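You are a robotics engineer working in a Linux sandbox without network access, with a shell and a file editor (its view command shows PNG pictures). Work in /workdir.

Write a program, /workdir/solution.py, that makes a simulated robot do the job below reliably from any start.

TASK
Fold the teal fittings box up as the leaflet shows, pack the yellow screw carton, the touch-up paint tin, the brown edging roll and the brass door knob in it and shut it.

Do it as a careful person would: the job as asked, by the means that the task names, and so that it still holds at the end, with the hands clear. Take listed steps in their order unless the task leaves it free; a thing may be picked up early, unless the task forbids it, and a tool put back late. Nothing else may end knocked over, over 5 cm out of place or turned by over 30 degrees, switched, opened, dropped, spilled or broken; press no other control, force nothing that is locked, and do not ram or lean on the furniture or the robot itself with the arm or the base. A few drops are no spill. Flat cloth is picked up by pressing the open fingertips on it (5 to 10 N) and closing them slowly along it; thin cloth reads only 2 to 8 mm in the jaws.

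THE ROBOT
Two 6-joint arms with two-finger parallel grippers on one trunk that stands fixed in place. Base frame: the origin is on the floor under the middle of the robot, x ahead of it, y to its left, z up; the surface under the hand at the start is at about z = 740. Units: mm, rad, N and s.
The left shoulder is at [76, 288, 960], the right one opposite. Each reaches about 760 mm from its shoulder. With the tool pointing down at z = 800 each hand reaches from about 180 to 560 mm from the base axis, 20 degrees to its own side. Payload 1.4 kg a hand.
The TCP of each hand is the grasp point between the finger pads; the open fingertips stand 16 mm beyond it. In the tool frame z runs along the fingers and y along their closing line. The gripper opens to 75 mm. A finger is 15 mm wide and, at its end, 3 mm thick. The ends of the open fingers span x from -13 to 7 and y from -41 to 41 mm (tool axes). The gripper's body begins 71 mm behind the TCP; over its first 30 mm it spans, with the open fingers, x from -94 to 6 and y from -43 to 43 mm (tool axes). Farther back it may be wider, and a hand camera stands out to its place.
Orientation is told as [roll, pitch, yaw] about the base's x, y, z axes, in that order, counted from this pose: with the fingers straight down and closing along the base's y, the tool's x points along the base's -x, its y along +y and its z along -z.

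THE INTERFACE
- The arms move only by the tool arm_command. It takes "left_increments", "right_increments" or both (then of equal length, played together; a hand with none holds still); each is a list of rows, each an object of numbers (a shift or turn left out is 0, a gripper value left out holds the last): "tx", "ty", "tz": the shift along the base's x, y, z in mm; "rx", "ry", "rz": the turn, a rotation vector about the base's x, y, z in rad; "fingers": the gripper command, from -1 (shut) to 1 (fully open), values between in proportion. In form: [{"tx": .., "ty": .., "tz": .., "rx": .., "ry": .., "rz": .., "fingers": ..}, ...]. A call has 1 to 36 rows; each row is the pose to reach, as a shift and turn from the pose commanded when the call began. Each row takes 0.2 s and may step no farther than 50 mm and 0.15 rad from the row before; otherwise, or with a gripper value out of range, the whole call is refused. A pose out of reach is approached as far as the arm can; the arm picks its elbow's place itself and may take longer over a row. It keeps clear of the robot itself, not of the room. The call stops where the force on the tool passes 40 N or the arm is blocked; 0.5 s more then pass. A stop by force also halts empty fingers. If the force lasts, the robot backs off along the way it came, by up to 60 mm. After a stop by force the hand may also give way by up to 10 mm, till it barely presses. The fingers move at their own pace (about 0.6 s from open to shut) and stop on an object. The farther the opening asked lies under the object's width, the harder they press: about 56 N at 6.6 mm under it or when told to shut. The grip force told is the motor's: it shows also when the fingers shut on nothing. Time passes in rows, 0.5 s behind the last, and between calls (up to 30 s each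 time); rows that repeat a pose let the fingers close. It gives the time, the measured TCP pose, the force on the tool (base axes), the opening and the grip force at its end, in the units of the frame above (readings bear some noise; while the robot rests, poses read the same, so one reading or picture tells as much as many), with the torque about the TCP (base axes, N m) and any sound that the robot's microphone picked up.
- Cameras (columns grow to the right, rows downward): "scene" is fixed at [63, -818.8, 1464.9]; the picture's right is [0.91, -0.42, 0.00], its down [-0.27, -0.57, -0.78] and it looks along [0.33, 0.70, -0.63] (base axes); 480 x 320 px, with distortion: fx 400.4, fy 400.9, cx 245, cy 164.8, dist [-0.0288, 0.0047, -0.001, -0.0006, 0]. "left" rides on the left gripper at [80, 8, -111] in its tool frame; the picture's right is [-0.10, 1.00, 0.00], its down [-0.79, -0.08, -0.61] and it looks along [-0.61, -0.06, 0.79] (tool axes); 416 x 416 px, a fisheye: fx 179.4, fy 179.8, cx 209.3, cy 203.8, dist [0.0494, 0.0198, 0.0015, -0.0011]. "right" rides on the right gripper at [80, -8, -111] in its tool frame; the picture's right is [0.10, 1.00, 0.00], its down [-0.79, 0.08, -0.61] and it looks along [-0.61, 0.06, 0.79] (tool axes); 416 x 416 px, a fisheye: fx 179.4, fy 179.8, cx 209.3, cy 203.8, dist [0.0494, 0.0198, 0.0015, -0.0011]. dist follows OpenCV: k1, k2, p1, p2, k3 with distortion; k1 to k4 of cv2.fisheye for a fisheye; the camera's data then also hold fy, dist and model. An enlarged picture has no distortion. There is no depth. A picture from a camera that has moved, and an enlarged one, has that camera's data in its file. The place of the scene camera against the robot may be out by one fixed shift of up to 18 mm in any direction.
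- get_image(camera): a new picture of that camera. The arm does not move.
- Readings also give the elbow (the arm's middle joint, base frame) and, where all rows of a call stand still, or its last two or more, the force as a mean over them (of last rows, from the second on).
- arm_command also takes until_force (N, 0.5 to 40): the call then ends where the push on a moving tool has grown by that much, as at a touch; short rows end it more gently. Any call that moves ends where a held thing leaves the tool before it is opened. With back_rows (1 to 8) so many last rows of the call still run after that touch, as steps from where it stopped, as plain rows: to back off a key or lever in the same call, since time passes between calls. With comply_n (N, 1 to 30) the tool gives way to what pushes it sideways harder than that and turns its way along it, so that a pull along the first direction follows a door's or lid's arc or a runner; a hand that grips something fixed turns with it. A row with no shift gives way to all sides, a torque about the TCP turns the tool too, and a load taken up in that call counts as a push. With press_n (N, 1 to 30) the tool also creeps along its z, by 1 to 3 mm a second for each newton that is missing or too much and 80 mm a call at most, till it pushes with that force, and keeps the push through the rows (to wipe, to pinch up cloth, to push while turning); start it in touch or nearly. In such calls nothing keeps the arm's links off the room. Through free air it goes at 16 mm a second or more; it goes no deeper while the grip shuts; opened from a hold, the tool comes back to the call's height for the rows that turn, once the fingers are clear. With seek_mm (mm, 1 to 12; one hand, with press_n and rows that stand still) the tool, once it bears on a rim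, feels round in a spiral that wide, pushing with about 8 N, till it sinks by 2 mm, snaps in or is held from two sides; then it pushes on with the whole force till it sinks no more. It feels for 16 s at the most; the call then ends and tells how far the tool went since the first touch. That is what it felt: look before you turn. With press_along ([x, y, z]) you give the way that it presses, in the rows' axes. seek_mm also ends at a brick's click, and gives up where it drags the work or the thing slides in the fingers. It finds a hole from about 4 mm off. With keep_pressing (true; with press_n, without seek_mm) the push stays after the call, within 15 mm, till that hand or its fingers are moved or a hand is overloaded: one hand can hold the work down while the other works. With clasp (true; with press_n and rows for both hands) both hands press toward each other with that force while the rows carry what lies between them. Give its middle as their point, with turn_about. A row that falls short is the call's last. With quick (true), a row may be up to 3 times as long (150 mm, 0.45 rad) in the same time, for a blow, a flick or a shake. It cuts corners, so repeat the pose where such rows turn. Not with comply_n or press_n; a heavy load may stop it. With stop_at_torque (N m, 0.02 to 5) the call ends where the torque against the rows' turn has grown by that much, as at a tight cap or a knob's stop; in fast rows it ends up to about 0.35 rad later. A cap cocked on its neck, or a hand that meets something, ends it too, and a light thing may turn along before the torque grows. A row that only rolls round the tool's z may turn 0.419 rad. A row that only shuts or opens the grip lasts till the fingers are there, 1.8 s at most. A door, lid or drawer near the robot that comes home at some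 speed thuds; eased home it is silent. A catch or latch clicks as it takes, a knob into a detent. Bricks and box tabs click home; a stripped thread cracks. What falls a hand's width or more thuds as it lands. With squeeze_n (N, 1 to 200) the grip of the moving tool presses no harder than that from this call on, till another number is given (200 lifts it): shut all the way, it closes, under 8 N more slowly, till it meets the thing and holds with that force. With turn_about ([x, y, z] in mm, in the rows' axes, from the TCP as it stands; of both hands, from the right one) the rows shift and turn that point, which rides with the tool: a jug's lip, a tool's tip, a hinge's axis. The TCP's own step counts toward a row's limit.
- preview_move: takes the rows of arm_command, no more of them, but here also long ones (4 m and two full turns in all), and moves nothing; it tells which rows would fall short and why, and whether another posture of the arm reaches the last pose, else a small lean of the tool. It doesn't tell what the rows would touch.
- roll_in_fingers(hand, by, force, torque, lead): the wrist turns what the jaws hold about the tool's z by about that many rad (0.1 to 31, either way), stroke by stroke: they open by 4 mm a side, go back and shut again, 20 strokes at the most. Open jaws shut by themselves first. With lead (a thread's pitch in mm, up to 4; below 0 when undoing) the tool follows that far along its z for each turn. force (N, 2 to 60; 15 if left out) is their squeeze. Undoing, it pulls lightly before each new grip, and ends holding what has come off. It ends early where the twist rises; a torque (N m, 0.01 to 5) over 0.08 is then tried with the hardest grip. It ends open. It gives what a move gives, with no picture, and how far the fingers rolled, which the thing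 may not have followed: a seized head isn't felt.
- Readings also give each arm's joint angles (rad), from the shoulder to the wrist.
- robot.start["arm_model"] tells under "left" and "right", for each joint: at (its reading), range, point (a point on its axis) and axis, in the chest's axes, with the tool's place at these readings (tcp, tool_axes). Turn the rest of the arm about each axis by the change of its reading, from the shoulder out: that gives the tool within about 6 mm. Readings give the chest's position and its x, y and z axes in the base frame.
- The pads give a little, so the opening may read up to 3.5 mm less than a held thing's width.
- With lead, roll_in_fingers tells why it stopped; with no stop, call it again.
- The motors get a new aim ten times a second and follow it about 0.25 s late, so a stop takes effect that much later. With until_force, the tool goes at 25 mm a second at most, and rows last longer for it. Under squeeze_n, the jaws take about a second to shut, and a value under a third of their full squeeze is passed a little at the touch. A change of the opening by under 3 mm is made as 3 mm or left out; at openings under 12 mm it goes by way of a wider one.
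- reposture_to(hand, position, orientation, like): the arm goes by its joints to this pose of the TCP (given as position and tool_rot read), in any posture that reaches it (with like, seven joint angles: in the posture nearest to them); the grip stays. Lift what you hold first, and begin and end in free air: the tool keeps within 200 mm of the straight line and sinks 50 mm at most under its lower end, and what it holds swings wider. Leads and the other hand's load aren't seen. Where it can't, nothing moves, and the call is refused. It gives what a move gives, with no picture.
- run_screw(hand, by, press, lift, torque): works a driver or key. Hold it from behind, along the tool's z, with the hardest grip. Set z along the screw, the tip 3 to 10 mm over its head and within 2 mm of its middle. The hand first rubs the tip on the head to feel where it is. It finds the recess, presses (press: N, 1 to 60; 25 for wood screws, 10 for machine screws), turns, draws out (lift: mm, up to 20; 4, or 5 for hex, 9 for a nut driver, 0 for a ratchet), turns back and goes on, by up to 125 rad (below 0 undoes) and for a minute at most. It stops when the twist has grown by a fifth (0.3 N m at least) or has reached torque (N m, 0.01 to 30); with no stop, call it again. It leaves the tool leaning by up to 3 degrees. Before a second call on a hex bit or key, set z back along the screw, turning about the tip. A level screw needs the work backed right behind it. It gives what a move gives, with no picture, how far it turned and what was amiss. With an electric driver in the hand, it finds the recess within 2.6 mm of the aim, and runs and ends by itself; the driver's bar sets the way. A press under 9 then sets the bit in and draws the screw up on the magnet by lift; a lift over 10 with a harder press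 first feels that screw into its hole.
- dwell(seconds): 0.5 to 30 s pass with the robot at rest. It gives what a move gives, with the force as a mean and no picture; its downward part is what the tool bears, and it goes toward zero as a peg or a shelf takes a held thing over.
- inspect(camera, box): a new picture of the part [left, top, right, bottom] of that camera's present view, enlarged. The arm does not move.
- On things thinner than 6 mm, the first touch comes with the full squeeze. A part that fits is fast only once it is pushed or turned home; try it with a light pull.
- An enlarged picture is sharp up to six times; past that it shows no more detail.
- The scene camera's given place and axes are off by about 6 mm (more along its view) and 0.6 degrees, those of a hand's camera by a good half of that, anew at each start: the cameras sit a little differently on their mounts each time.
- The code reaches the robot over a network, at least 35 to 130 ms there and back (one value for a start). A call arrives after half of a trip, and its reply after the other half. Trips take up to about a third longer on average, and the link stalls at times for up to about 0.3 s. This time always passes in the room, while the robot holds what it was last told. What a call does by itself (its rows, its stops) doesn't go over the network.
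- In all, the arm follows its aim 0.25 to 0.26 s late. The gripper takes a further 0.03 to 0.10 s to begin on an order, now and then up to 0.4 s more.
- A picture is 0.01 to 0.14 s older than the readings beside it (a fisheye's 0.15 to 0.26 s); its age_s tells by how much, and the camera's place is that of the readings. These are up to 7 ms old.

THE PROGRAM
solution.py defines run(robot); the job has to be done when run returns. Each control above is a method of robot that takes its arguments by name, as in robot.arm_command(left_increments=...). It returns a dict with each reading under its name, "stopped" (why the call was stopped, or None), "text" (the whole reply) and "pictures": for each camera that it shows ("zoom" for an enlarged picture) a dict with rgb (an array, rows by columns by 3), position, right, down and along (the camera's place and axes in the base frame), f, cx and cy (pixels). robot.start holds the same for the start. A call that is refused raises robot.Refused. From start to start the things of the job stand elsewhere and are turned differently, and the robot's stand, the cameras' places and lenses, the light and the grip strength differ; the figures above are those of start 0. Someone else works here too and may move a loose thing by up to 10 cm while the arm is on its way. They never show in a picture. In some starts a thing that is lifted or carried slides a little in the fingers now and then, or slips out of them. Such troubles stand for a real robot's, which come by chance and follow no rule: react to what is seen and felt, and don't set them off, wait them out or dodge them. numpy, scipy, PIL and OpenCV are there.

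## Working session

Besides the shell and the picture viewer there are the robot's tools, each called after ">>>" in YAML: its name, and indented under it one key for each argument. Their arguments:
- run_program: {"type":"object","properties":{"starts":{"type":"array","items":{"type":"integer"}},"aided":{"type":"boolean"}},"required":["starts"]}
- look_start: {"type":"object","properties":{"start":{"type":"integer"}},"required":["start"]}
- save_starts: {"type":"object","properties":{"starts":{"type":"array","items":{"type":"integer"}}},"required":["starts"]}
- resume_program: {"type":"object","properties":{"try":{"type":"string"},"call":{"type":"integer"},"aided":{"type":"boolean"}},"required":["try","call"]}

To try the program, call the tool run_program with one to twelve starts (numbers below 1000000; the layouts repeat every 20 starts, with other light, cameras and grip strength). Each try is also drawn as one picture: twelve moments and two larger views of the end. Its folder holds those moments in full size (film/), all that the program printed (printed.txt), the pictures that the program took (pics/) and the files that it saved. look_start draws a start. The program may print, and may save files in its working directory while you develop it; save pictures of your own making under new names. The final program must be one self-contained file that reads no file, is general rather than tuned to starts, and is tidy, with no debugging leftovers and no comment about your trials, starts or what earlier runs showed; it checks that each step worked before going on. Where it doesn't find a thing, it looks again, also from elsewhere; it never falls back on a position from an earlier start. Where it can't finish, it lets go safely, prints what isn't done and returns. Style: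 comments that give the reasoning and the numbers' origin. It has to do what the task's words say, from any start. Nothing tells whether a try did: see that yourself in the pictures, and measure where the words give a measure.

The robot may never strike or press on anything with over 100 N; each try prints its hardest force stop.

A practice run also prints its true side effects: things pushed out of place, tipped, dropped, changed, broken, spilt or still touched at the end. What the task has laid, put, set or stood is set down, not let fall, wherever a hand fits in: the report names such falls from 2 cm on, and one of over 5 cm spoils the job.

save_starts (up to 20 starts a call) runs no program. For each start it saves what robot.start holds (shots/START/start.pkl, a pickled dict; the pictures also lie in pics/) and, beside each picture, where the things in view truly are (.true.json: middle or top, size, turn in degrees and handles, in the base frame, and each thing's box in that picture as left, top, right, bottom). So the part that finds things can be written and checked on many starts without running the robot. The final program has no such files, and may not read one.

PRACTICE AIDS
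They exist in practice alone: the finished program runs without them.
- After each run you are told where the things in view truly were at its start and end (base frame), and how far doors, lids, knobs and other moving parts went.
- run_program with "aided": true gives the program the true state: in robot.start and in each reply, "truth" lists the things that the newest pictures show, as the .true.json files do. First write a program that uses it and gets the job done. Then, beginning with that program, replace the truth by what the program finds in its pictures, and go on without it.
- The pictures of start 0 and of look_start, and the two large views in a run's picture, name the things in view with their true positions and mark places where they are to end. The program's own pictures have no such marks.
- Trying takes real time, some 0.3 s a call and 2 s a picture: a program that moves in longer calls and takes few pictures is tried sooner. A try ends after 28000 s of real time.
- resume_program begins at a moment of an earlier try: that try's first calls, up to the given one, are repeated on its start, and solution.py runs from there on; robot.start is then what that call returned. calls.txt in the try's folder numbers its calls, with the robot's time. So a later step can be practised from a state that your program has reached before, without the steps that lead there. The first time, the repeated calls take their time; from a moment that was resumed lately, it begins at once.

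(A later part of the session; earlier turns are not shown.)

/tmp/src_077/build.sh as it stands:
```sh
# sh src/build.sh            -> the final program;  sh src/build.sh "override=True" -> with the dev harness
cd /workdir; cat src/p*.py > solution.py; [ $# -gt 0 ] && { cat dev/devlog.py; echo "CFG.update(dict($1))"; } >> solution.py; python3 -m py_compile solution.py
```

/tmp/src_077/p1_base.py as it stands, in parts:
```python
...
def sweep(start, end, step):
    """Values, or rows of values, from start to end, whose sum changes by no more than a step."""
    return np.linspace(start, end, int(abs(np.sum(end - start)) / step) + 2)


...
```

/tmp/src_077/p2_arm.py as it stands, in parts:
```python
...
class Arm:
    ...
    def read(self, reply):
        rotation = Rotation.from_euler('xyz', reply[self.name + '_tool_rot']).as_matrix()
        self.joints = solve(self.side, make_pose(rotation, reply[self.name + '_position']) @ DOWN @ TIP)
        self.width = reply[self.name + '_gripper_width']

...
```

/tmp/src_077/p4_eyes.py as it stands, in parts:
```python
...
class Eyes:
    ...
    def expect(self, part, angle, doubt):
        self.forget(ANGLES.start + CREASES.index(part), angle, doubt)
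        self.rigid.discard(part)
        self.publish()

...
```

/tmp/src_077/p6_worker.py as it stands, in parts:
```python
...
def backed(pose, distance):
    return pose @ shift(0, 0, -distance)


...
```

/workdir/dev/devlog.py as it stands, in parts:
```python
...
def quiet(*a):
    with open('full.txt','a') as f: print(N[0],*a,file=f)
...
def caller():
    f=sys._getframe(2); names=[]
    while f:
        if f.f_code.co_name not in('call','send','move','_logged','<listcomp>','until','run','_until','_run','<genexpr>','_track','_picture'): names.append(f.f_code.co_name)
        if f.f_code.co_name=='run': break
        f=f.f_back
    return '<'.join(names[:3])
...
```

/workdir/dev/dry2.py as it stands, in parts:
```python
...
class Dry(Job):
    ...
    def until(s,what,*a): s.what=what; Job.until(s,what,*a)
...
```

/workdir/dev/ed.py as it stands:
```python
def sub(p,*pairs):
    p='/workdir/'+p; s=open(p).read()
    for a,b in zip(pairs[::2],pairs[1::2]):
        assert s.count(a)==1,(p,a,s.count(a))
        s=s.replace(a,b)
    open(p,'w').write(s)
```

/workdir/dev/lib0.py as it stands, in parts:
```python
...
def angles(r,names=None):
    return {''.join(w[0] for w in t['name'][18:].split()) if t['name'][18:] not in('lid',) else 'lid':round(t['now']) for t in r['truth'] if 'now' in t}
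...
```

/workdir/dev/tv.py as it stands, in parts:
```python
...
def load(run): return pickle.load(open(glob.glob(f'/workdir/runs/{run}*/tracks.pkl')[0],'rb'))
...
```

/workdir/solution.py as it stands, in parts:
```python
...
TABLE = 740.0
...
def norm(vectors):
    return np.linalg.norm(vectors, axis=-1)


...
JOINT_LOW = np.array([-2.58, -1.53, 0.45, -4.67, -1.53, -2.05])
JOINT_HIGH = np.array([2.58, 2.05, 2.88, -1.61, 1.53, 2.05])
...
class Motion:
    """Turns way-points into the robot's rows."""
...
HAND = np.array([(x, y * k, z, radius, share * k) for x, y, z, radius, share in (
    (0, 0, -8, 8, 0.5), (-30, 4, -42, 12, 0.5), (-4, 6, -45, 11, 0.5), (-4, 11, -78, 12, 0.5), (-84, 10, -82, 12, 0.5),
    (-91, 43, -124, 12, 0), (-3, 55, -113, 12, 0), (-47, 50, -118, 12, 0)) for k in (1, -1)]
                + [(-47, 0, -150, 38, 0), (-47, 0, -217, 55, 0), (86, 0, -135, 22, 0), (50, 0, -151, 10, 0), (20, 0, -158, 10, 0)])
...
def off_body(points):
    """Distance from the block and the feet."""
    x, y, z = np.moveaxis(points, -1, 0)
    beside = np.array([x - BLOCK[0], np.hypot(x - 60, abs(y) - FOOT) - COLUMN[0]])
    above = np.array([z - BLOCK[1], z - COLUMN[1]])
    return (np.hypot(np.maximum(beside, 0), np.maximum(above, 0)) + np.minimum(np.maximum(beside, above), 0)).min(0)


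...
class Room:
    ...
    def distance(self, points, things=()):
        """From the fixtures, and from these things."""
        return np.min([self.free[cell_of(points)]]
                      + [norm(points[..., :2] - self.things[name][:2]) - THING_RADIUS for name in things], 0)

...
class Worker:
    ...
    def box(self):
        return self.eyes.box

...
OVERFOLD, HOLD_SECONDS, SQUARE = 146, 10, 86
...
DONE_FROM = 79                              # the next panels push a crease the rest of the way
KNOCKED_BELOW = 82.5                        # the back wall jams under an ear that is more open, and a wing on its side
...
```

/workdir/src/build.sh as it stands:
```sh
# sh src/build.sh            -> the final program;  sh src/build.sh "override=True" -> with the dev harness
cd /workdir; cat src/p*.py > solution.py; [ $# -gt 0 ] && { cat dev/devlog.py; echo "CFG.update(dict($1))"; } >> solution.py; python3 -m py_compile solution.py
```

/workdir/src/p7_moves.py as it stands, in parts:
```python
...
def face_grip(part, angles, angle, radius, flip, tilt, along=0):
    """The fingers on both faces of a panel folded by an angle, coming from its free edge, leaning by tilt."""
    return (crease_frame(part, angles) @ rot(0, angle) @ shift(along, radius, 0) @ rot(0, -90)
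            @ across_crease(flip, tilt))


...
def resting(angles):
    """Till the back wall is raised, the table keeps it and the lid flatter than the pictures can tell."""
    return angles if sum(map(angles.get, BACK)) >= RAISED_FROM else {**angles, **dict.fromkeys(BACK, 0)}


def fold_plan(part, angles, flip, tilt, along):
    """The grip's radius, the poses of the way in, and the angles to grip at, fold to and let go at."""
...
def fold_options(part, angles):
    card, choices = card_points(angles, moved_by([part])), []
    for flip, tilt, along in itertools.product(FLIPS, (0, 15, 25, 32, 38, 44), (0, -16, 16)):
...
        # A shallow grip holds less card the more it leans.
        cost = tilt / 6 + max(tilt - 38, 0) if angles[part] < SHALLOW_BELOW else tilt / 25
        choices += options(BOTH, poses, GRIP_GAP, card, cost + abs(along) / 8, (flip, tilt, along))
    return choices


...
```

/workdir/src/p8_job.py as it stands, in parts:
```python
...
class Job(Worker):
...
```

```bash
cd /workdir; cat src/p5_room.py
```

```text
# ---------------------------------------------------------------- the things to pack

def yellowness(view):
    return np.clip(((view.rgb[..., 1] - view.rgb[..., 2]) / (view.rgb.sum(-1) + 30) - 0.08) / 0.08, 0, 1)


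def tealness(view):
    return np.clip(-view.warmth / 0.15, 0, 1)


def brownness(view):
    red, green, _ = np.moveaxis(cv2.GaussianBlur(view.rgb, (0, 0), 0.7), -1, 0)
    return np.clip(((red - green) / (red + green + 1) - 0.12) / 0.06, 0, 1)


def lightness(view):
    return np.log(view.rgb[..., 1] + 10)


def drabness(view):
    """Neither teal nor yellow."""
    return (1 - tealness(view)) * (1 - yellowness(view))


def teal_lightness(view):
    """The tin's lid is a paler teal than the card."""
    teal = view.warmth < -0.05
    return np.where(teal, lightness(view), np.median(lightness(view)[teal]))


# A thing shows by a colour: on a face at a height, with half-sizes (one if round) and a hole, and some way
# down its sides.  The least contrast that counts is some 60 % of what a good picture gives.
Mark = namedtuple('Mark', 'colour height half hole skirt least')
# Its mark from afar, from close by and in the box, the width that is gripped, and its place in the box (u, v).
Thing = namedtuple('Thing', 'far near boxed width slot')
CARTON = Mark(yellowness, 24, (31, 21), 0, 24, 0.55)
TIN = Mark(tealness, 30, (21,), 0, 4, 0.5)
KNOB = Mark(yellowness, 19, (16,), 0, 4, 0.5)
ROLL_FACE = Mark(brownness, 22, (27,), 0, 22, 0.2)
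THINGS = {
    'screw carton': Thing(CARTON, CARTON, CARTON, 42, (31, 45)),
    'paint tin': Thing(TIN, TIN, TIN._replace(colour=teal_lightness, least=0.42), 42, (-27, 40)),
    # The roll is nearly the table's colour, but its core is a light ring.
    'edging roll': Thing(ROLL_FACE, Mark(lightness, 22, (15,), 12, 0, 0.2),
                         ROLL_FACE._replace(colour=drabness, least=0.45), 54, (33, -42)),
    'door knob': Thing(KNOB, KNOB, KNOB, 32, (-25, -42)),
}


def mark_pattern(mark, yaw, drift, cell):
    """Weights that give the mean colour on the mark less the mean around it; drift is where its foot appears."""
    around = np.arange(-60, 61, cell)
    inside = np.zeros((len(around),) * 2, np.float32)
    for part in np.linspace(0, mark.skirt / mark.height, 6):
        x, y = around[None] - part * drift[0], around[:, None] - part * drift[1]
        if len(mark.half) == 1:
            depth = mark.half[0] - np.hypot(x, y)
        else:
            depth = np.minimum(mark.half[0] - abs(x * cosd(yaw) + y * sind(yaw)),
                               mark.half[1] - abs(y * cosd(yaw) - x * sind(yaw)))
        inside = np.maximum(inside, np.clip(depth / cell + 0.5, 0, 1))
    inside *= np.hypot(around[None], around[:, None]) >= mark.hole
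    border = 2 * int((4 if mark.hole else 10) / cell) + 1
    rim = cv2.dilate(inside, cv2.getStructuringElement(cv2.MORPH_ELLIPSE, (border, border))) - inside
    return (inside / inside.sum() - rim / rim.sum()).astype(np.float32)


def best_match(seen, mark, xs, ys, yaws, drift=(0, 0), allowed=True):
    yaws = yaws if len(mark.half) > 1 else [0]
    scores = np.array([cv2.filter2D(seen.astype(np.float32), -1, mark_pattern(mark, yaw, drift, xs[1] - xs[0]))
                       for yaw in yaws]) * allowed
    turn, row, column = np.unravel_index(scores.argmax(), scores.shape)
    return np.array([xs[column], ys[row], yaws[turn]], float), scores.max()


def pinpoint(mark, view, near, floor=0):
    """The mark's place within 32 mm of where it is thought to be, and its contrast, from one close picture."""
    around = np.arange(-90, 91)
    xs, ys = near[0] + around, near[1] + around
    points = ground(xs, ys, floor + mark.height)
    seen = view.sample(mark.colour(view), points)
    drift = (view.eye[:2] - near[:2]) * mark.height / (view.eye[2] - TABLE - floor)
    allowed = np.hypot(around[None], around[:, None]) < 32
    place, _ = best_match(seen, mark, xs, ys, np.arange(0, 180, 12), drift, allowed)
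    return best_match(seen, mark, xs, ys, place[2] + np.arange(-8, 9, 2), drift, allowed)


def spot(thing, views, allowed):
    """The thing's place on the whole table, or None; steep, near views count most, and the best has to confirm it."""
    points = ground(MAP_X, MAP_Y, thing.far.height)
    weights = np.array([view.in_sight(points) * (view.eye[2] - TABLE) ** 2 / norm(points - view.eye) ** 4 for view in views])
    seen = np.array([view.sample(thing.far.colour(view), points) for view in views])
    seen = (seen * weights).sum(0) / (weights.sum(0) + 1e-8)
    found = []
    for _ in range(4):
        guess, contrast = best_match(seen, thing.far, MAP_X, MAP_Y, np.arange(0, 180, 15), allowed=allowed)
        around = norm(points[..., :2] - guess[:2]) < 40
        place, close_contrast = pinpoint(thing.near, views[weights[:, around].min(1).argmax()], guess)
        found.append((contrast / thing.far.least + close_contrast / thing.near.least, place))
        allowed = allowed & ~around
    score, place = max(found, key=lambda candidate: candidate[0])
    return place if score > 2 else None


# ---------------------------------------------------------------- keeping clear

# The hand as balls in the fingertips' frame: x, y, z, radius, and the share of the opening added to y.
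HAND = np.array([(x, y * k, z, radius, share * k) for x, y, z, radius, share in (
    (0, 0, -8, 8, 0.5), (-30, 4, -42, 12, 0.5), (-4, 6, -45, 11, 0.5), (-4, 11, -78, 12, 0.5), (-84, 10, -82, 12, 0.5),
    (-91, 43, -124, 12, 0), (-3, 55, -113, 12, 0), (-47, 50, -118, 12, 0)) for k in (1, -1)]
                + [(-47, 0, -150, 38, 0), (-47, 0, -217, 55, 0), (86, 0, -135, 22, 0), (50, 0, -151, 10, 0), (20, 0, -158, 10, 0)])
FINGER_BALLS = 6
# The robot keeps its hands off its mounting block (front, top) and the arms' feet (radius, top), as preview_move tells.
BLOCK, COLUMN, OWN_MARGIN = (160, 860), (56, 1015), 10
ARMS_APART = 25                             # two hands' readings can be out against each other by 20 mm
THING_RADIUS = 34
AMPLE = 20                                  # mm of clearance past which more is no better


def hand_centres(gap):
    return HAND[:, :3] + np.outer(HAND[:, 4], [0, gap, 0])


def balls(side, poses, gap):
    """Centres and radii of balls that hold the hand, the wrist's motor and the forearm, and the joint angles.

    The robot refuses a move at which these balls of its two arms are about to touch, as preview_move tells."""
    joints = solve(side, poses)
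    _, pivots, axes = chain(side, joints)
    hand = apply(poses, hand_centres(gap))
    motor = pivots[..., 4:5, :] + 65 * axes[..., 4:5, :]
    forearm = pivots[..., 3:4, :] + np.linspace(0, 1, 5)[:, None] * (pivots[..., 2:3, :] - pivots[..., 3:4, :])
    return np.concatenate([hand, motor, forearm], -2), np.r_[HAND[:, 3], 36, 60, [38] * 4], joints


def gap_between(centres, radii, others, other_radii):
    """Least distance between two sets of balls, for each of a stack of the first."""
    distances = norm(centres[..., :, None, :] - others[..., None, :, :])
    return (distances - radii[:, None] - other_radii).min((-1, -2))


def off_body(points):
    """Distance from the block and the feet."""
    x, y, z = np.moveaxis(points, -1, 0)
    beside = np.array([x - BLOCK[0], np.hypot(x - 60, abs(y) - FOOT) - COLUMN[0]])
    above = np.array([z - BLOCK[1], z - COLUMN[1]])
    return (np.hypot(np.maximum(beside, 0), np.maximum(above, 0)) + np.minimum(np.maximum(beside, above), 0)).min(0)


def cell_of(points):
    return tuple(np.clip((points[..., k] - axis[0]) / CELL + 0.5, 0, len(axis) - 1).astype(int)
                 for k, axis in ((1, MAP_Y), (0, MAP_X)))


class Room:
    """What stands on the table, and where the table ends."""

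    def __init__(self, arms):
        self.arms = arms
        self.free = np.full((len(MAP_Y), len(MAP_X)), 200.0)    # distance to anything that must stay untouched
        self.bare = self.free                                   # distance to anything that isn't bare table
        self.charted = False
        self.edge = (0, 0)                                      # the near edge, as x = a y + b
        self.things = {}                                        # name: x, y, yaw
        self.barred = []                                        # (side, pose) that the robot would not go to

    def chart(self, views, box):
        """Table is what shows as wood from several sides; what never does, beyond the near edge, stands on it."""
        points = ground(MAP_X, MAP_Y, 0)
        seen = np.array([card_or_wood(view.sample(view.warmth, points)) for view in views])
        sight = np.array([view.in_sight(points) for view in views])
        wood = ((seen < 0) & sight).sum(0) >= np.maximum(0.4 * sight.sum(0), 1)
        blank = np.isfinite(box.depth(np.array([400, 0, 1e5]), points.reshape(-1, 3) - [400, 0, 1e5]))
        table = cv2.morphologyEx((wood | blank.reshape(wood.shape)).astype(np.uint8), cv2.MORPH_OPEN, np.ones((5, 5)))
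        rows = abs(MAP_Y) < 450
        ys, xs = MAP_Y[rows], MAP_X[table[rows].argmax(1)]
        slope = np.median((xs[100:] - xs[:-100]) / (100 * CELL))
        self.edge = slope, np.median(xs - slope * ys)
        self.bare = CELL * distance_transform_edt(cv2.morphologyEx(table, cv2.MORPH_CLOSE, np.ones((3, 3))))
        # Patches narrower than 60 mm are the things to pack, their shadows and the table's joints.
        taken = ((table == 0) & (self.inside_edge(points) > 120)).astype(np.uint8)
        self.free = CELL * distance_transform_edt(cv2.morphologyEx(taken, cv2.MORPH_OPEN, np.ones((15, 15))) == 0)

    def distance(self, points, things=()):
        """From the fixtures, and from these things."""
        return np.min([self.free[cell_of(points)]]
                      + [norm(points[..., :2] - self.things[name][:2]) - THING_RADIUS for name in things], 0)

    def inside_edge(self, points):
        return points[..., 0] - np.polyval(self.edge, points[..., 1])

    def clearance(self, side, poses, gap=40, things=()):
        """The tightest margin at each pose, in mm; a joint's last rad counts as 150 mm."""
        centres, radii, joints = balls(side, poses, gap)
        z = centres[..., 2]
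        # The robot's own limits go by what its joints read, not by where the hand truly is.
        joints = joints - self.arms[side].errors[:6]
        margins = [150 * (np.minimum(joints - JOINT_LOW, JOINT_HIGH - joints) - 0.05),
                   180 * (1 - np.cos(joints[..., 2:3] - 0.24)) - 13,    # a stretched arm is read least well
                   off_body(apply(chain(side, joints)[0], hand_centres(gap))) - HAND[:, 3] - OWN_MARGIN,
                   off_body(centres[..., :len(HAND), :]) - HAND[:, 3],
                   2 * (z - radii - TABLE)[..., FINGER_BALLS:],
                   np.maximum(self.distance(centres), z - TABLE - 280) - radii - 8]
        margins += [np.maximum(norm(centres[..., :2] - self.things[name][:2]) - THING_RADIUS, z - TABLE - 30) - radii
                    for name in things]
        margins += [norm(centres - balls(side, pose, gap)[0]).max(-1, keepdims=True) / 2 - 16
                    for barred_side, pose in self.barred if barred_side == side]
        return np.concatenate(margins, -1).min(-1)
```

```bash
cd /workdir; grep -B9 -A3 TROUBLE runs/077_start158/full.txt | cut -c1-260; echo; grep -B16 -A2 TROUBLE runs/077_start141/full.txt | cut -c1-200; grep -E 'see look<(fold_ear|bring)' runs/077_start141/full.txt | cut -c1-150
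```

```text
138 fold<raise_panel<stepped l 16,135,42 lag -4,1,-3 F 1,1,2 w25.9 
139 settle<fold<raise_panel l 16,135,42 lag 1,-0,-0 F -2,3,3 w25.9 
140 fold<raise_panel<stepped l 16,115,19 lag 1,-0,-0 F -2,2,4 w25.9 ls45.6
141 grip_card<crease<fold l 16,113,21 lag 2,-1,2 F -0,2,-3 w2.2 ls49.1
142 crease<fold<raise_panel l 16,75,16 lag 3,-6,9 F -4,10,7 w2.6 ls141.0
144 crease<fold<raise_panel l 16,97,27 lag 1,-1,2 F 3,-4,-1 w2.2 ls87.0
145 let_go<crease<fold l -21,99,75 lag 9,-1,-6 F 1,1,-1 w74.7 ls85.5
145 !! let_go<crease<fold ['left hand out of reach, approached as far as the arm can: row 6 (row 6']
145 ["left hand out of reach, approached as far as the arm can: row 6 (row 6: the arm would meet the robot's body; short by 10.0 mm and 0.0 rad)"]
145 TROUBLE folding the left side up a pose was out of reach
146 release_all<recover l -12,98,103 lag -0,0,-35 F 4,-3,-2 w74.7 ls85.5
146 !! release_all<recover ['left hand out of reach, approached as far as the arm can: row 1 (row 1']
146 ["left hand out of reach, approached as far as the arm can: row 1 (row 1: the arm would meet the robot's body; short by 4.0 mm and 0.0 rad)"]

55 -- moving the screw carton aside 102.6
56 travel<travel<pick l 132,343,74 lag -5,-0,-4 F -0,1,0 w66.0 
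57 pinpoint sighting<locate<pick 430,301,28 off 0,-1 0.85
58 pick<park<stepped l 131,342,41 lag -1,-1,-2 F 0,1,4 w66.0 
59 settle<pick<park l 131,340,40 lag -4,2,-3 F 4,-1,-1 w66.0 
60 settle<pick<park l 131,342,40 lag 1,-1,-0 F -2,0,-2 w66.0 
61 pick<park<stepped l 131,342,9 lag 0,-2,-1 F 2,0,2 w66.0 
62 pick<park<stepped l 131,342,9 lag -1,-1,-3 F -2,1,2 w41.7 
63 park<stepped l 144,441,18 lag -3,0,-2 F -6,-1,-0 w41.7 
64 settle<put<park l 143,444,17 lag -0,1,-0 F 4,1,-4 w41.6 
65 put<park<stepped l 144,441,9 lag -3,1,-2 F -0,0,1 w41.6 
66 put<park<stepped l 144,442,79 lag -0,0,-0 F 3,0,-4 w74.6 
67 pinpoint sighting<locate<park 420,403,18 off 0,3 0.88
67 -- moving the paint tin aside 121.7
68 travel<travel<pick l 130,212,74 lag 1,-4,-3 F -2,2,-0 w65.6 
69 pinpoint sighting<locate<pick 463,149,0 off 5,-24 0.00
69 TROUBLE moving the paint tin aside it is not where it should be
70 release_all<recover l 118,211,104 lag -0,0,-2 F 4,-3,-2 w74.6 
71 travel<travel<rest l 43,495,120 lag -1,-1,-0 F -3,-3,1 w74.6 
--
279 take_hold<bring<curl_front l -0,98,27 lag -4,-1,-1 F -5,1,1 w39.8 
280 grip_card<take_hold<bring l -0,98,27 lag -2,-1,-1 F -4,1,1 w2.0 
281 bring<curl_front<form_front l -29,105,27 lag -1,1,-1 F 2,-0,-0 w2.1 
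284 see look<bring<curl_front OK 479,0 at 459,31,37 by -1,1,-1 err 5,19,2
285 let_go<travel<hover l -17,99,85 lag -1,1,-2 F 1,-2,-2 w74.9 
286 travel<travel<hover l -0,100,65 lag 1,-1,-2 F 1,-0,1 w39.9 
287 see glance<hover<take_hold OK 104,0 at 461,30,37 by 1,-1,-0 err 6,18,2
288 take_hold<hold_for<curl_front l -0,98,27 lag 0,2,-1 F 1,-2,2 w39.9 
289 grip_card<take_hold<hold_for l -0,98,27 lag 0,1,-2 F 0,0,3 w2.0 
290 travel<travel<hover r -187,-20,67 lag -3,2,-1 F -0,-2,3 w40.0 
291 see glance<hover<curl_front OK 146,0 at 461,31,37 by 1,1,0 err 7,18,2
292 curl_front<form_front<stepped l 4,97,40 lag 1,0,-2 F -3,4,1 w2.0 fw0.3 wt-0.0 iw-0.0
293 curl_front<form_front<stepped r -147,-20,38 lag -7,0,-6 F -2,0,-5 w40.1 fw1.5 wt0.2 iw-0.0
294 curl_front<form_front<stepped l -1,97,27 lag 6,0,7 F 5,-4,3 w2.0 fw8.0 wt4.7 iw3.9
294 curl_front<form_front<stepped r -144,-20,39 lag -14,1,-13 F -4,-0,-2 w12.5 fw8.0 wt4.7 iw3.9
295 grip_card<crease<curl_front r -144,-20,39 lag -10,-1,-11 F -2,0,0 w0.0 fw4.9 wt0.0 iw-0.0
295 TROUBLE locking the front wall the right fingers read 0.0 mm, not a card
296 release_all<recover l 4,99,69 lag -1,-1,-2 F -1,-0,-1 w22.0 fw0.9 wt0.3 iw0.1
297 release_all<recover r -173,-39,55 lag 0,-2,1 F 3,-0,-2 w20.0 fw0.9 wt0.3 iw0.1
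220 see look<bring<fold_ear OK 399,9 at 416,-5,12 by 1,-5,-1 err 6,17,2
231 see look<fold_ear<stepped OK 382,11 at 413,-1,13 by -1,5,1 err 6,16,2 lfe 85/85.8
242 see look<fold_ear<stepped OK 406,4 at 413,0,13 by -2,3,-1 err 6,16,2 lbe 85/86.3
252 see look<bring<fold_ear OK 444,18 at 417,4,-5 by 2,4,1 err 6,16,2
263 see look<fold_ear<stepped OK 392,16 at 418,1,-5 by -0,-3,-1 err 6,16,3 rfe 85/86.5
274 see look<fold_ear<stepped OK 398,14 at 418,-0,-6 by 0,-3,-0 err 7,17,2 rbe 89/87.1
284 see look<bring<curl_front OK 479,0 at 459,31,37 by -1,1,-1 err 5,19,2
370 see look<bring<raise_panel OK 428,1 at 288,-32,45 by -2,-2,0 err 8,12,2
416 see look<bring<raise_panel OK 403,3 at 290,-119,45 by 0,1,-0 err 11,12,3
460 see look<bring<raise_panel OK 447,2 at 295,-3,44 by 5,-3,-1 err 6,12,2
577 see look<bring<pack OK 406,6 at 386,-8,45 by 1,2,-0 err 7,16,2
```

```bash
cd /workdir; for d in runs/072_* runs/077_*; do grep -E '^[0-9]+ curl_front<form_front<stepped r|grip_card<crease<curl_front r' $d/full.txt | awk '{printf "%s lag %s %s | ", $4,$6,$9} END {print ""}'; done | cut -c1-220
```

```text
-147,-20,39 lag -0,-1,-0 w40.0 | -145,-20,39 lag -9,-1,-9 w9.8 | -145,-20,39 lag -2,-1,-5 w2.8 | 
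-147,-20,38 lag -1,-1,0 w40.2 | -145,-20,39 lag -8,-2,-8 w9.8 | -145,-20,39 lag -1,-1,-2 w2.7 | 
-147,-20,38 lag 0,-1,0 w39.6 | -145,-20,39 lag -7,0,-5 w12.0 | -145,-20,39 lag -2,-0,-1 w3.4 | 
-147,-21,38 lag -0,-0,-0 w40.0 | -145,-19,39 lag -9,1,-9 w10.1 | -145,-21,39 lag -2,1,-4 w2.2 | 
-147,-20,39 lag 0,-0,-1 w40.0 | -145,-20,39 lag -7,-1,-8 w12.3 | -145,-20,39 lag -2,0,-5 w4.4 | 
-147,-20,39 lag -1,1,0 w40.0 | -145,-20,39 lag -9,0,-8 w12.5 | -145,-20,39 lag -5,-0,-7 w5.2 | -125,-20,74 lag -1,-1,-0 w39.6 | -145,-20,39 lag -3,1,-3 w11.6 | -145,-20,39 lag 1,0,0 w2.1 | 
-147,-20,39 lag 0,-0,0 w40.0 | -145,-20,39 lag -8,-1,-8 w12.4 | -145,-20,39 lag 1,-0,-2 w2.2 | 

-147,-20,38 lag -0,1,-1 w40.0 | -145,-20,39 lag -10,1,-10 w12.1 | -145,-20,39 lag -10,1,-10 w12.1 | -145,-20,39 lag -3,1,-5 w4.0 | 
-147,-20,38 lag -1,1,-0 w39.9 | -145,-20,39 lag -10,1,-10 w11.9 | -145,-20,39 lag -3,0,-5 w3.8 | 
-147,-20,38 lag -1,1,0 w39.6 | -145,-20,39 lag -8,-0,-6 w12.0 | -145,-20,39 lag -4,-1,-3 w4.3 | 

-147,-20,38 lag -7,0,-6 w40.1 | -144,-20,39 lag -14,1,-13 w12.5 | -144,-20,39 lag -10,-1,-11 w0.0 | -147,-20,39 lag -2,-1,-0 w39.8 | -144,-20,39 lag -9,0,-9 w12.3 | -144,-20,39 lag -4,0,-6 w3.9 | 
-147,-20,38 lag 0,0,0 w39.9 | -145,-20,39 lag -7,1,-8 w10.1 | -145,-20,39 lag -1,0,-4 w2.8 | 
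-147,-20,38 lag -0,-1,1 w39.8 | -145,-20,39 lag -8,-0,-5 w12.4 | -145,-20,39 lag -2,-1,-1 w4.0 | 
-147,-20,39 lag -0,-3,-1 w40.0 | -145,-20,39 lag -7,-0,-10 w10.0 | -145,-20,39 lag -1,-0,-6 w2.8 | 
-147,-20,38 lag -2,0,-1 w40.0 | -145,-20,39 lag -6,0,-6 w11.8 | -145,-20,39 lag -1,0,-3 w2.0 | 
-147,-20,38 lag -1,-0,-0 w40.0 | -145,-20,39 lag -6,-0,-5 w9.6 | -145,-20,39 lag -1,-0,-1 w2.0 | 
-147,-20,38 lag 0,-0,2 w40.0 | -145,-20,39 lag -5,-1,-3 w12.5 | -145,-20,39 lag 1,-1,1 w2.0 | 
-147,-20,39 lag 0,1,0 w39.9 | -145,-20,39 lag -9,1,-9 w12.2 | -145,-20,39 lag -3,0,-5 w4.5 | 
-147,-20,38 lag -1,1,-0 w40.1 | -145,-20,39 lag -5,1,-5 w12.5 | -145,-20,39 lag -0,1,-2 w1.9 | 
-147,-20,39 lag -1,-0,0 w39.9 | -145,-20,39 lag -9,0,-8 w12.0 | -145,-20,39 lag -3,1,-4 w3.6 | 
-147,-20,38 lag -1,-1,-0 w39.6 | -145,-20,39 lag -9,-1,-9 w12.2 | -145,-20,39 lag -1,-1,-3 w2.2 | 
-147,-20,39 lag 0,-1,-1 w39.8 | -145,-20,39 lag -7,-1,-8 w10.1 | -145,-20,39 lag -1,-1,-3 w2.6 | 
```

```bash
cd /workdir; python3 - <<'E'
exec(open('dev/ed.py').read())
sub('src/p7_moves.py',
"""        radius, way_in, (start, top, _) = fold_plan(part, angles, flip, tilt, along)
        poses = [way_in[0], *face_grip(part, resting(angles), sweep(start, top, 25), radius, flip, tilt, along)]
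""","""        radius, way_in, (start, top, end) = fold_plan(part, angles, flip, tilt, along)
        *folding, last = face_grip(part, resting(angles), [*sweep(start, top, 25), end], radius, flip, tilt, along)
        poses = [way_in[0], *folding, backed(last, 60)]
""")
E
cat dev/dry2.py; ls shots/0 shots/0/pics; python3 -c "
import json;print(json.load(open('shots/0/pics/000_scene.true.json'))[:1])"
```

```text
"""dry run of the real program on logged rooms, ideal robot and perception"""
exec(open('dev/rep.py').read()); exec(open('dev/fake.py').read())
D=pickle.load(open('/tmp/D.pkl','rb'))
VERB=len(sys.argv)>1
class Dry(Job):
    def survey(s):
        V,E=D[s.run]; H=[v for i,v in enumerate(V[:24]) if i%12<5]
        for a in s.arms.values(): s.motion.get_in_step(a)
        s.eyes.expect_place(E.box.place,1); s.room.chart(H,E.box); s.room.charted=True
        for a in s.arms.values(): s.rest(a)
        return H
    def look(s,slack=8): s.loose=NONE_LOOSE; s.pics+=3
    def find_box(s): pass
    def picture(s,arm): s.pics+=1; return None
    def sighting(s,name,view,near): return 2,np.array(near,float)
    def glance(s,arm): s.pics+=1
    def grip_card(s,arm,pose): s.move(arm,s.way(pose,0),step=5,hold=4)
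    def choose(s,ch,place=None,beside=None,things=None):
        o,r=Job.choose(s,ch,place,beside,things)
        if place is None and sys._getframe(1).f_code.co_name=="best": s.rat.append((round(r),s.what[-20:],o.side))
        return o,r
    def bring(s,*a,**k):
        p=s.box.place.copy(); Job.bring(s,*a,**k)
        if norm(p-s.box.place)>1: s.moves.append(s.what.replace('folding the ','')[:12]+str(s.box.place.round().astype(int).tolist()))
    def until(s,what,*a): s.what=what; Job.until(s,what,*a)
def watch(tr,gaps):
    j=J[0]; B={k:balls(k,tr[k],40) for k in tr}
    for k in tr:
        if any(sys._getframe(i).f_code.co_name in('prise','press','lift_off') for i in range(4,8)) or not j.room.charted or norm(tr[k][0,:3,3]-tr[k][-1,:3,3])<1e-6: continue
        c=j.room.clearance(k,tr[k],30).min()
        if c<-15: j.warn.append((j.what[-16:],k,'room',round(c)))
        g=gap_between(B[k][0][:,6:],B[k][1][6:],j.box.points(moved_by(j.loose.creases) if j.loose else ()),0).min()
        if g<-11:
            P=j.box.points(moved_by(j.loose.creases) if j.loose else ()); d=norm(B[k][0][:,6:,None]-P)-B[k][1][6:,None]; a,b,c=np.unravel_index(d.argmin(),d.shape)
            j.warn.append((j.what[-16:],k,'card',round(g),f'{sys._getframe(4).f_code.co_name}/{sys._getframe(7).f_code.co_name} row {a}/{len(d)} ball {b+6} at {apply(np.linalg.inv(j.box.pose),P[c]).round()}'))
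    g=gap_between(B[1][0],B[1][1],*B[-1][:2]).min()
    if g<15: j.warn.append((j.what[-16:],'arms',round(g)))
_call=Motion.call
def call(s,name,**kw):
    r=_call(s,name,**kw); j=J[0]
    for a in s.arms.values():
        if a.gap==0 and kw.get('squeeze_n')==25 and a.name+'_increments' in kw: a.fw=[t.width for n,t in THINGS.items() if n in j.what][0]
        if a.gap==0 and kw.get('squeeze_n') in (11,13): a.fw=60
        if a.gap==0 and kw.get('squeeze_n')==18: a.fw=9
        if a.gap>0: a.fw=None
        if getattr(a,'fw',None): a.width=a.fw
    if 'locking' in j.what: s.clicks+=1
    return r
Motion.call=call; Eyes.admit=lambda s,v:None
_pin=pinpoint
def pinpoint(mark,view,near,floor=0): return _pin(mark,view,near,floor) if view else (np.array(near,float),1)
for run in ['039_start'+a for a in sys.argv[1:]] or D:
    st=pickle.load(open(f'runs/{run}/log.pkl','rb'))[0]; r=Fake(st); j=Dry(r); J=[j]; j.run=run; j.rat=[]; j.moves=[]; j.warn=[]; j.pics=0; j.what=''; r.watch=watch; t0=time.time()
    j.eyes.state[17:]=0; j.eyes.publish(); FRICTION[:]=0
    try:
        for s in j.steps(): j.until(*s)
    except GiveUp as e: print('GIVEUP',e)
    print(run[4:],'calls',r.n,'pics',j.pics,'t',round(r.s['t']),'cpu',round(time.time()-t0),*j.moves)
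    print('   low',[x for x in j.rat if x[0]<5]); print('   warn',*sorted(set(j.warn),key=str)[:6],sep='\n     ')

shots/0:
pics
start.pkl

shots/0/pics:
000_left.json
000_left.png
000_left.true.json
000_right.json
000_right.png
000_right.true.json
000_scene.json
000_scene.png
000_scene.true.jsonTraceback (most recent call last):
  File "<string>", line 2, in <module>
    import json;print(json.load(open('shots/0/pics/000_scene.true.json'))[:1])
                      ~~~~~~~~~~~~~~~~~~~~~~~~~~~~~~~~~~~~~~~~~~~~~~~~~~~^^^^
KeyError: slice(None, 1, None)
```

```bash
cd /workdir; python3 - <<'E'
exec(open('dev/ed.py').read())
sub('dev/dry2.py',"    def until(s,what,*a): s.what=what; Job.until(s,what,*a)",
"""    def until(s,what,*a):
        s.what=what
        if os.environ.get('KNOCK'):
            if 'raising' in what:
                for p in ('left back ear','right back ear'): s.eyes.expect(p,77,1)
            if 'shutting' in what:
                for p,x in (('left wing',78),('right wing',78),('back wall',9),('lid',40)): s.eyes.expect(p,x,1)
        Job.until(s,what,*a)""","VERB=len","import os\nVERB=len")
E
(KNOCK=1 python3 dev/dry2.py 0 14 > /tmp/a.txt 2>&1 &  KNOCK=1 python3 dev/dry2.py 3 17 > /tmp/b.txt 2>&1; wait); cat /tmp/a.txt /tmp/b.txt | cut -c1-420; python3 -c "
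import json;d=json.load(open('shots/0/pics/000_scene.true.json'));print(d.keys() if isinstance(d,dict) else d[:1]); print(str(d)[:400])"
```

```text
start0 calls 400 pics 203 t 828 cpu 87 left side up[380, 30, 0] left front e[415, 0, 13] right front [400, 60, -13] locking the [460, 30, 38] left wing in[290, -120, 45] right wing i[275, -120, 22] flap in[290, -120, 45] raising the [415, 0, 13] raising the [415, 30, -6] raising the [355, -10, 38] shutting the[385, -10, 45]
   low []
   warn
     ('he right wing in', -1, 'room', -19)
     ('he right wing in', -1, 'room', -23)
     ('he right wing in', -1, 'room', -34)
start14 calls 388 pics 191 t 807 cpu 76 right front [385, 30, -13] locking the [460, 30, 38] left wing in[335, -120, 45] right wing i[335, -90, 38] flap in[335, -120, 52] raising the [415, 0, -13] raising the [355, -10, 38] shutting the[385, -10, 45]
   low []
   warn
     ('ding the flap in', 1, 'room', -25)
     ('ding the flap in', 1, 'room', -37)
     ('ding the flap in', 1, 'room', -41)
     ('ding the flap in', 1, 'room', -52)
     ('he right side up', -1, 'card', -11, 'send/prise row 2/15 ball 8 at [ -8. -16.   2.]')
     ('he right side up', -1, 'room', -23)
start3 calls 369 pics 181 t 771 cpu 61 right front [415, 0, -13] locking the [460, 30, 38] left wing in[305, -90, 45] raising the [415, 0, -13] raising the [355, -10, 38] shutting the[385, -10, 45]
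   low []
   warn
     ('he right wing in', -1, 'card', -11, 'send/prise row 6/7 ball 18 at [ 47. -97.  50.]')
     ('he right wing in', -1, 'card', -16, 'send/prise row 0/6 ball 18 at [ 31. -97.  50.]')
     ('he right wing in', -1, 'card', -16, 'send/prise row 0/7 ball 18 at [ 31. -97.  50.]')
     ('he right wing in', -1, 'card', -19, 'send/prise row 1/8 ball 18 at [ 39. -97.  50.]')
     ('he right wing in', -1, 'room', -23)
     ('he right wing in', -1, 'room', -42)
start17 calls 387 pics 191 t 799 cpu 71 left side up[380, 0, 0] left back ea[415, 0, 13] right front [415, 0, -13] locking the [460, 30, 38] left wing in[305, -60, 45] raising the [415, 0, -13] raising the [355, -10, 38] shutting the[385, -10, 45]
   low []
   warn
     ('he right wing in', -1, 'card', -13, 'send/prise row 0/6 ball 18 at [ 31. -97.  50.]')
     ('he right wing in', -1, 'card', -13, 'send/prise row 0/7 ball 18 at [ 31. -97.  50.]')
     ('he right wing in', -1, 'card', -14, 'send/prise row 6/7 ball 18 at [ 47. -97.  50.]')
     ('he right wing in', -1, 'card', -21, 'send/prise row 1/8 ball 18 at [ 39. -97.  50.]')
     ('he right wing in', -1, 'room', -33)
     ('he right wing in', -1, 'room', -54)
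dict_keys(['time_s', 'things'])
{'time_s': 0.0, 'things': [{'name': 'teal fittings box', 'centre': [331.0, -7.0, 741.0], 'size': [193.0, 153.0, 3.0], 'yaw': -71.0, 'tilt': 0, 'foot_top_z': [740.0, 743.0], 'box': [161, 145, 248, 202]}, {'name': 'yellow screw carton', 'centre': [284.0, 270.0, 752.0], 'size': [62.0, 42.0, 24.0], 'yaw': -108.0, 'tilt': 0, 'foot_top_z': [740.0, 764.0], 'box': [152, 114, 167, 131]}, {'name': 'teal fit
```

```bash
cd /workdir; cat > dev/hooks.py <<'E'

# ======== dev fault injection (not part of the final program)
import json
HOOK=set(); DONE=set()
def pick_hooks(robot,table):
    c=[t for t in robot.start['truth'] if t['name']=='teal fittings box'][0]['centre']
    def centre(n): return [t for t in json.load(open(f'/workdir/shots/{n}/pics/000_scene.true.json'))['things'] if t['name']=='teal fittings box'][0]['centre']
    n=min(range(20),key=lambda n:norm(np.subtract(centre(n),c))); HOOK.update(table.get(n,'').split(',')); print('layout',n,'hooks',HOOK)
def once(tag):
    if tag in HOOK and tag not in DONE: DONE.add(tag); quiet('HOOK',tag); return True
_crease=Job.crease
def crease(self,arm,grip,start,top,end,seconds):
    if np.ndim(top)==0 and top==OVERFOLD and once('under '+self.loose.creases[0]): top,end=131,78
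    _crease(self,arm,grip,start,top,end,seconds)
Job.crease=crease
Job.is_folded=lambda self,part:self.box.angles[part]>=(68 if 'under '+part in DONE else DONE_FROM)
_rb=Job.raise_back
def raise_back(self):
    global KNOCKED_BELOW
    keep=KNOCKED_BELOW
    if once('jam'): KNOCKED_BELOW=0
    try: _rb(self)
    finally: KNOCKED_BELOW=keep
Job.raise_back=raise_back
_c2=Motion.call
def slipping(self,name,**kw):
    j=JOB[0] if JOB else None
    if name=='arm_command' and j and j.carried:
        arm,thing,_=j.carried; key=arm.name+'_increments'; who=caller()
        for where,part in (('early',0.15),('midway',0.55),('late',0.97)):
            if key in kw and 'hover' in who and j.locked and once(f'slip {thing} {where}'):
                rows=kw[key][:max(1,int(part*len(kw[key])))]; n=len(rows)
                _c2(self,name,**{key:rows+[dict(rows[-1],fingers=min(1,(arm.width+8)/37.5-1))]*2+[dict(rows[-1],fingers=-1)]*0})
                r=_c2(self,name,**{key:[dict(fingers=-1)]*3})
                return dict(r,stopped=f'stopped in row {n} ({arm.name} hand): the held thing left the tool; the commanded pose is now the measured one')
    return _c2(self,name,**kw)
Motion.call=slipping
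_run2=run
def run(robot):
    pick_hooks(robot,HOOKS); _run2(robot)
E
sed -i "s/'call','send','move','_logged',/'call','send','move','_logged','slipping',/" dev/devlog.py
sh src/build.sh "override=False,troubles=10,verbose=False"; cat dev/hooks.py >> solution.py; cat >> solution.py <<'E'
HOOKS={0:'under left back ear',3:'under right back ear,slip door knob midway',6:'under left wing',8:'under right wing,slip edging roll late',11:'under left back ear,jam',15:'under right back ear,jam',
 16:'slip screw carton midway',17:'slip paint tin late',1:'slip paint tin midway,slip door knob late',2:'slip edging roll early,slip screw carton late'}
E
python3 -m py_compile solution.py; python3 - <<'E'
exec(open('/workdir/dev/ed.py').read())
sub('dev/dry2.py',"        if c<-15: j.warn.append((j.what[-16:],k,'room',round(c)))",
"""        if c<-15:
            ce,ra,jo=B[k]; z=ce[...,2]
            parts=dict(lim=150*(np.minimum(jo-JOINT_LOW,JOINT_HIGH-jo)-.05),stretch=180*(1-np.cos(jo[...,2:3]-.24))-13,body=off_body(ce[...,:len(HAND),:])-HAND[:,3]-10,table=2*(z-ra-TABLE)[...,6:],fix=np.maximum(j.room.distance(ce),z-TABLE-280)-ra-8)
            n=min(parts,key=lambda n:parts[n].min())
            j.warn.append((j.what[-16:],k,'room',round(c),n,np.unravel_index(parts[n].argmin(),parts[n].shape),len(ce),sys._getframe(7).f_code.co_name))""")
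E
(nohup python3 dev/dry2.py 14 17 > /tmp/a.txt 2>&1 &)
```

```text
(no output)
```

>>> run_program:
  starts: [160,163,166,168,171,175,176,177,161,162,173,178]
  aided: true

```text
start 160: the program ran to its end; ended at 1231 s after 655 calls; force stops 0; side effects: none; picture: runs/079_start160/film.png
truly, at the start (base frame, mm): teal fittings box middle [331.0, -7.0, 741.0], turned -71.0 degrees; yellow screw carton middle [284.0, 270.0, 752.0], turned -108.0 degrees; teal fittings box inside top [332.0, -6.0, 743.0], turned -71.0 degrees; touch-up paint tin middle [196.0, 156.0, 755.0], turned -155.0 degrees; brown edging roll middle [515.0, -183.0, 751.0], turned -89.0 degrees; brass door knob middle [278.0, -347.0, 753.0], turned 77.0 degrees; teal fittings box right front ear middle [272.0, -153.0, 741.0], turned to -0.0 degrees (shut 90.0, open 0.0); teal fittings box right side middle [369.0, -121.0, 741.0], turned to 0.0 degrees (shut 90.0, open 0.0); teal fittings box front wall middle [235.0, -39.0, 741.0], turned to -0.0 degrees (shut 90.0, open 0.0); teal fittings box wall top middle [209.0, -47.0, 741.0], turned to -0.0 degrees (shut 90.0, open 0.0); teal fittings box inner wall middle [184.0, -56.0, 741.0], turned to 0.0 degrees (shut 90.0, open 0.0); teal fittings box left side middle [292.0, 108.0, 741.0], turned to 0.0 degrees (shut 90.0, open 0.0); teal fittings box left back ear middle [387.0, 140.0, 741.0], turned to 0.0 degrees (shut 90.0, open 0.0); teal fittings box right back ear middle [464.0, -89.0, 741.0], turned to 0.0 degrees (shut 90.0, open 0.0); teal fittings box left front ear middle [195.0, 75.0, 741.0], turned to -0.0 degrees (shut 90.0, open 0.0); teal fittings box back wall middle [426.0, 26.0, 741.0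], turned to -0.0 degrees (shut 90.0, open 0.0)
truly, at the end (base frame, mm): teal fittings box wall top middle [329.0, -60.0, 790.0], turned to 89.7 degrees (shut 90.0, open 0.0); teal fittings box left side middle [313.0, 60.0, 766.0], turned to 89.5 degrees (shut 90.0, open 0.0); teal fittings box front wall middle [326.0, -62.0, 766.0], turned to 89.4 degrees (shut 90.0, open 0.0); fittings box leaflet middle [682.0, -353.0, 873.0], turned -91.0 degrees; teal fittings box inner wall middle [332.0, -57.0, 766.0], turned to 89.4 degrees (shut 90.0, open 0.0); teal fittings box right side middle [449.0, -77.0, 766.0], turned to 89.5 degrees (shut 90.0, open 0.0); teal fittings box right lid wing middle [448.0, -72.0, 768.0], turned to 87.8 degrees (shut 90.0, open 0.0); teal fittings box back wall middle [435.0, 46.0, 766.0], turned to 90.5 degrees (shut 90.0, open 0.0); pin-on hinge middle [378.0, -855.0, 759.0], turned -90.0 degrees
truly, parts that move: teal fittings box right front ear turns from 90 (shut) to 0 (open) degrees: -0 at the start, -13.5 to 144.7 on the way, 89.6 at the end; teal fittings box right side turns from 90 (shut) to 0 (open) degrees: 0 at the start, 0 to 142.6 on the way, 89.5 at the end; teal fittings box front wall turns from 90 (shut) to 0 (open) degrees: -0 at the start, -0 to 91.2 on the way, 89.4 at the end; teal fittings box wall top turns from 90 (shut) to 0 (open) degrees: -0 at the start, -0 to 96.5 on the way, 89.7 at the end; teal fittings box inner wall turns from 90 (shut) to 0 (open) degrees: 0 at the start, 0 to 110.1 on the way, 89.4 at the end; teal fittings box left side turns from 90 (shut) to 0 (open) degrees: 0 at the start, 0 to 143.2 on the way, 89.5 at the end; teal fittings box left back ear turns from 90 (shut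) to 0 (open) degrees: 0 at the start, -15.7 to 145.8 on the way, 90 at the end; teal fittings box right back ear turns from 90 (shut) to 0 (open) degrees: 0 at the start, -13.8 to 146.2 on the way, 87 at the end
layout 0 hooks {'under left back ear'}
The box is folded, packed and shut.
calls 655 real 2821 sim 1230.9 {'repos': '2,2', 'arm_c': '428,1922', 'get_i': '170,353', 'inspe': '42,58', 'dwell': '13,383'} truth fw89.4 wt89.7 iw89.4 bw90.5 lid92.1 flap88.1 ls89.5 lfe89.6 lbe90.0 lw87.8 rs89.5 rfe89.6 rbe87.0 rw87.5

start 163: the program ran to its end; ended at 1358 s after 694 calls; force stops 0; side effects: none; picture: runs/079_start163/film.png
truly, at the start (base frame, mm): teal fittings box middle [420.0, -74.0, 741.0], turned -81.0 degrees; yellow screw carton middle [476.0, 127.0, 752.0], turned -160.0 degrees; teal fittings box inside top [422.0, -74.0, 743.0], turned -81.0 degrees; touch-up paint tin middle [489.0, 246.0, 755.0], turned -41.0 degrees; brown edging roll middle [494.0, -368.0, 751.0], turned 76.0 degrees; brass door knob middle [341.0, -436.0, 753.0], turned 174.0 degrees; teal fittings box right front ear middle [338.0, -209.0, 741.0], turned to -0.0 degrees (shut 90.0, open 0.0); teal fittings box right side middle [440.0, -193.0, 741.0], turned to 0.0 degrees (shut 90.0, open 0.0); teal fittings box front wall middle [321.0, -90.0, 741.0], turned to -0.0 degrees (shut 90.0, open 0.0); teal fittings box wall top middle [294.0, -94.0, 741.0], turned to -0.0 degrees (shut 90.0, open 0.0); teal fittings box inner wall middle [267.0, -99.0, 741.0], turned to -0.0 degrees (shut 90.0, open 0.0); teal fittings box right back ear middle [538.0, -177.0, 741.0], turned to 0.0 degrees (shut 90.0, open 0.0); teal fittings box back wall middle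 [520.0, -58.0, 741.0], turned to -0.0 degrees (shut 90.0, open 0.0); teal fittings box left front ear middle [300.0, 29.0, 741.0], turned to -0.0 degrees (shut 90.0, open 0.0); teal fittings box right lid wing middle [635.0, -151.0, 741.0], turned to 0.0 degrees (shut 90.0, open 0.0); teal fittings box left side middle [401.0, 45.0, 741.0], turned to 0.0 degrees (shut 90.0, open 0.0)
truly, at the end (base frame, mm): teal fittings box inside top [386.0, 8.0, 743.0], turned -40.0 degrees; fittings box leaflet middle [704.0, -468.0, 873.0], turned -85.0 degrees; teal fittings box left lid wing middle [316.0, 69.0, 770.0], turned to 87.8 degrees (shut 90.0, open 0.0); teal fittings box left side middle [311.0, 69.0, 766.0], turned to 89.5 degrees (shut 90.0, open 0.0); teal fittings box wall top middle [337.0, -49.0, 790.0], turned to 89.2 degrees (shut 90.0, open 0.0); teal fittings box front wall middle [335.0, -52.0, 766.0], turned to 89.4 degrees (shut 90.0, open 0.0); teal fittings box inner wall middle [339.0, -46.0, 766.0], turned to 89.9 degrees (shut 90.0, open 0.0); teal fittings box lid flap middle [342.0, -44.0, 767.0], turned to 88.2 degrees (shut 90.0, open 0.0); teal fittings box right side middle [458.0, -56.0, 766.0], turned to 89.5 degrees (shut 90.0, open 0.0); teal fittings box right lid wing middle [457.0, -51.0, 770.0], turned to 87.8 degrees (shut 90.0, open 0.0); teal fittings box back wall middle [435.0, 65.0, 766.0], turned to 89.2 degrees (shut 90.0, open 0.0)
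truly, parts that move: teal fittings box right front ear turns from 90 (shut) to 0 (open) degrees: -0 at the start, -12.7 to 144.7 on the way, 89.6 at the end; teal fittings box right side turns from 90 (shut) to 0 (open) degrees: 0 at the start, 0 to 142.2 on the way, 89.5 at the end; teal fittings box front wall turns from 90 (shut) to 0 (open) degrees: -0 at the start, -0.6 to 91.8 on the way, 89.4 at the end; teal fittings box wall top turns from 90 (shut) to 0 (open) degrees: -0 at the start, -0 to 96.7 on the way, 89.2 at the end; teal fittings box inner wall turns from 90 (shut) to 0 (open) degrees: -0 at the start, -0 to 109.3 on the way, 89.9 at the end; teal fittings box right back ear turns from 90 (shut) to 0 (open) degrees: 0 at the start, -13 to 146.3 on the way, 87.3 at the end; teal fittings box back wall turns from 90 (shut) to 0 (open) degrees: -0 at the start, -0.9 to 90.5 on the way, 89.2 at the end; teal fittings box left front ear turns from 90 (shut) to 0 (open) degrees: -0 at the start, -13.9 to 144.7 on the way, 89.6 at the end
layout 3 hooks {'under right back ear', 'slip door knob midway'}
locking the front wall: the finger has stuck near the crease
packing the door knob: stopped in row 8 (right hand): the held thing left the tool; the commanded pose is now the measured one
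packing the door knob: the fingers read 0.1 mm, not its width
packing the door knob: the fingers read 0.3 mm, not its width
packing the door knob: the fingers read 0.8 mm, not its width
The box is folded, packed and shut.
calls 694 real 2901 sim 1357.9 {'repos': '4,4', 'arm_c': '445,1973', 'get_i': '188,413', 'inspe': '43,62', 'dwell': '14,366'} truth fw89.4 wt89.2 iw89.9 bw89.2 lid91.8 flap88.2 ls89.5 lfe89.6 lbe89.5 lw87.8 rs89.5 rfe89.6 rbe87.3 rw87.6

start 166: the program ran to its end; ended at 1239 s after 642 calls; force stops 0; side effects: none; picture: runs/079_start166/film.png
truly, at the start (base frame, mm): teal fittings box middle [393.0, -29.0, 741.0], turned -88.0 degrees; yellow screw carton middle [205.0, 227.0, 752.0], turned 84.0 degrees; teal fittings box inside top [394.0, -29.0, 743.0], turned -88.0 degrees; touch-up paint tin middle [502.0, 207.0, 755.0], turned 122.0 degrees; brown edging roll middle [331.0, -241.0, 751.0], turned 62.0 degrees; brass door knob middle [564.0, -254.0, 753.0], turned -107.0 degrees; teal fittings box left front ear middle [286.0, 88.0, 741.0], turned to -0.0 degrees (shut 90.0, open 0.0); teal fittings box right side middle [397.0, -150.0, 741.0], turned to 0.0 degrees (shut 90.0, open 0.0); teal fittings box right front ear middle [294.0, -153.0, 741.0], turned to -0.0 degrees (shut 90.0, open 0.0); teal fittings box left side middle [389.0, 92.0, 741.0], turned to 0.0 degrees (shut 90.0, open 0.0); teal fittings box front wall middle [292.0, -32.0, 741.0], turned to -0.0 degrees (shut 90.0, open 0.0); teal fittings box wall top middle [264.0, -33.0, 741.0], turned to -0.0 degrees (shut 90.0, open 0.0); teal fittings box right back ear middle [497.0, -146.0, 741.0], turned to 0.0 degrees (shut 90.0, open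 0.0); teal fittings box inner wall middle [238.0, -34.0, 741.0], turned to 0.0 degrees (shut 90.0, open 0.0); teal fittings box left back ear middle [489.0, 95.0, 741.0], turned to 0.0 degrees (shut 90.0, open 0.0); teal fittings box back wall middle [493.0, -26.0, 741.0], turned to -0.0 degrees (shut 90.0, open 0.0)
truly, at the end (base frame, mm): teal fittings box middle [383.0, -16.0, 741.0], turned -41.0 degrees; teal fittings box wall top middle [335.0, -72.0, 790.0], turned to 89.4 degrees (shut 90.0, open 0.0); teal fittings box front wall middle [333.0, -75.0, 766.0], turned to 89.4 degrees (shut 90.0, open 0.0); teal fittings box lid flap middle [341.0, -66.0, 776.0], turned to 88.7 degrees (shut 90.0, open 0.0); fittings box leaflet middle [704.0, -367.0, 873.0], turned -90.0 degrees; teal fittings box left lid wing middle [315.0, 47.0, 774.0], turned to 87.7 degrees (shut 90.0, open 0.0); teal fittings box right side middle [456.0, -79.0, 766.0], turned to 89.5 degrees (shut 90.0, open 0.0); teal fittings box left side middle [309.0, 47.0, 766.0], turned to 89.5 degrees (shut 90.0, open 0.0); teal fittings box right lid wing middle [456.0, -74.0, 774.0], turned to 87.7 degrees (shut 90.0, open 0.0); teal fittings box back wall middle [434.0, 43.0, 766.0], turned to 87.2 degrees (shut 90.0, open 0.0); pin-on hinge middle [378.0, -855.0, 759.0], turned -90.0 degrees; teal fittings box lid middle [388.0, -11.0, 792.0], turned to 90.5 degrees (shut 90.0, open 0.0)
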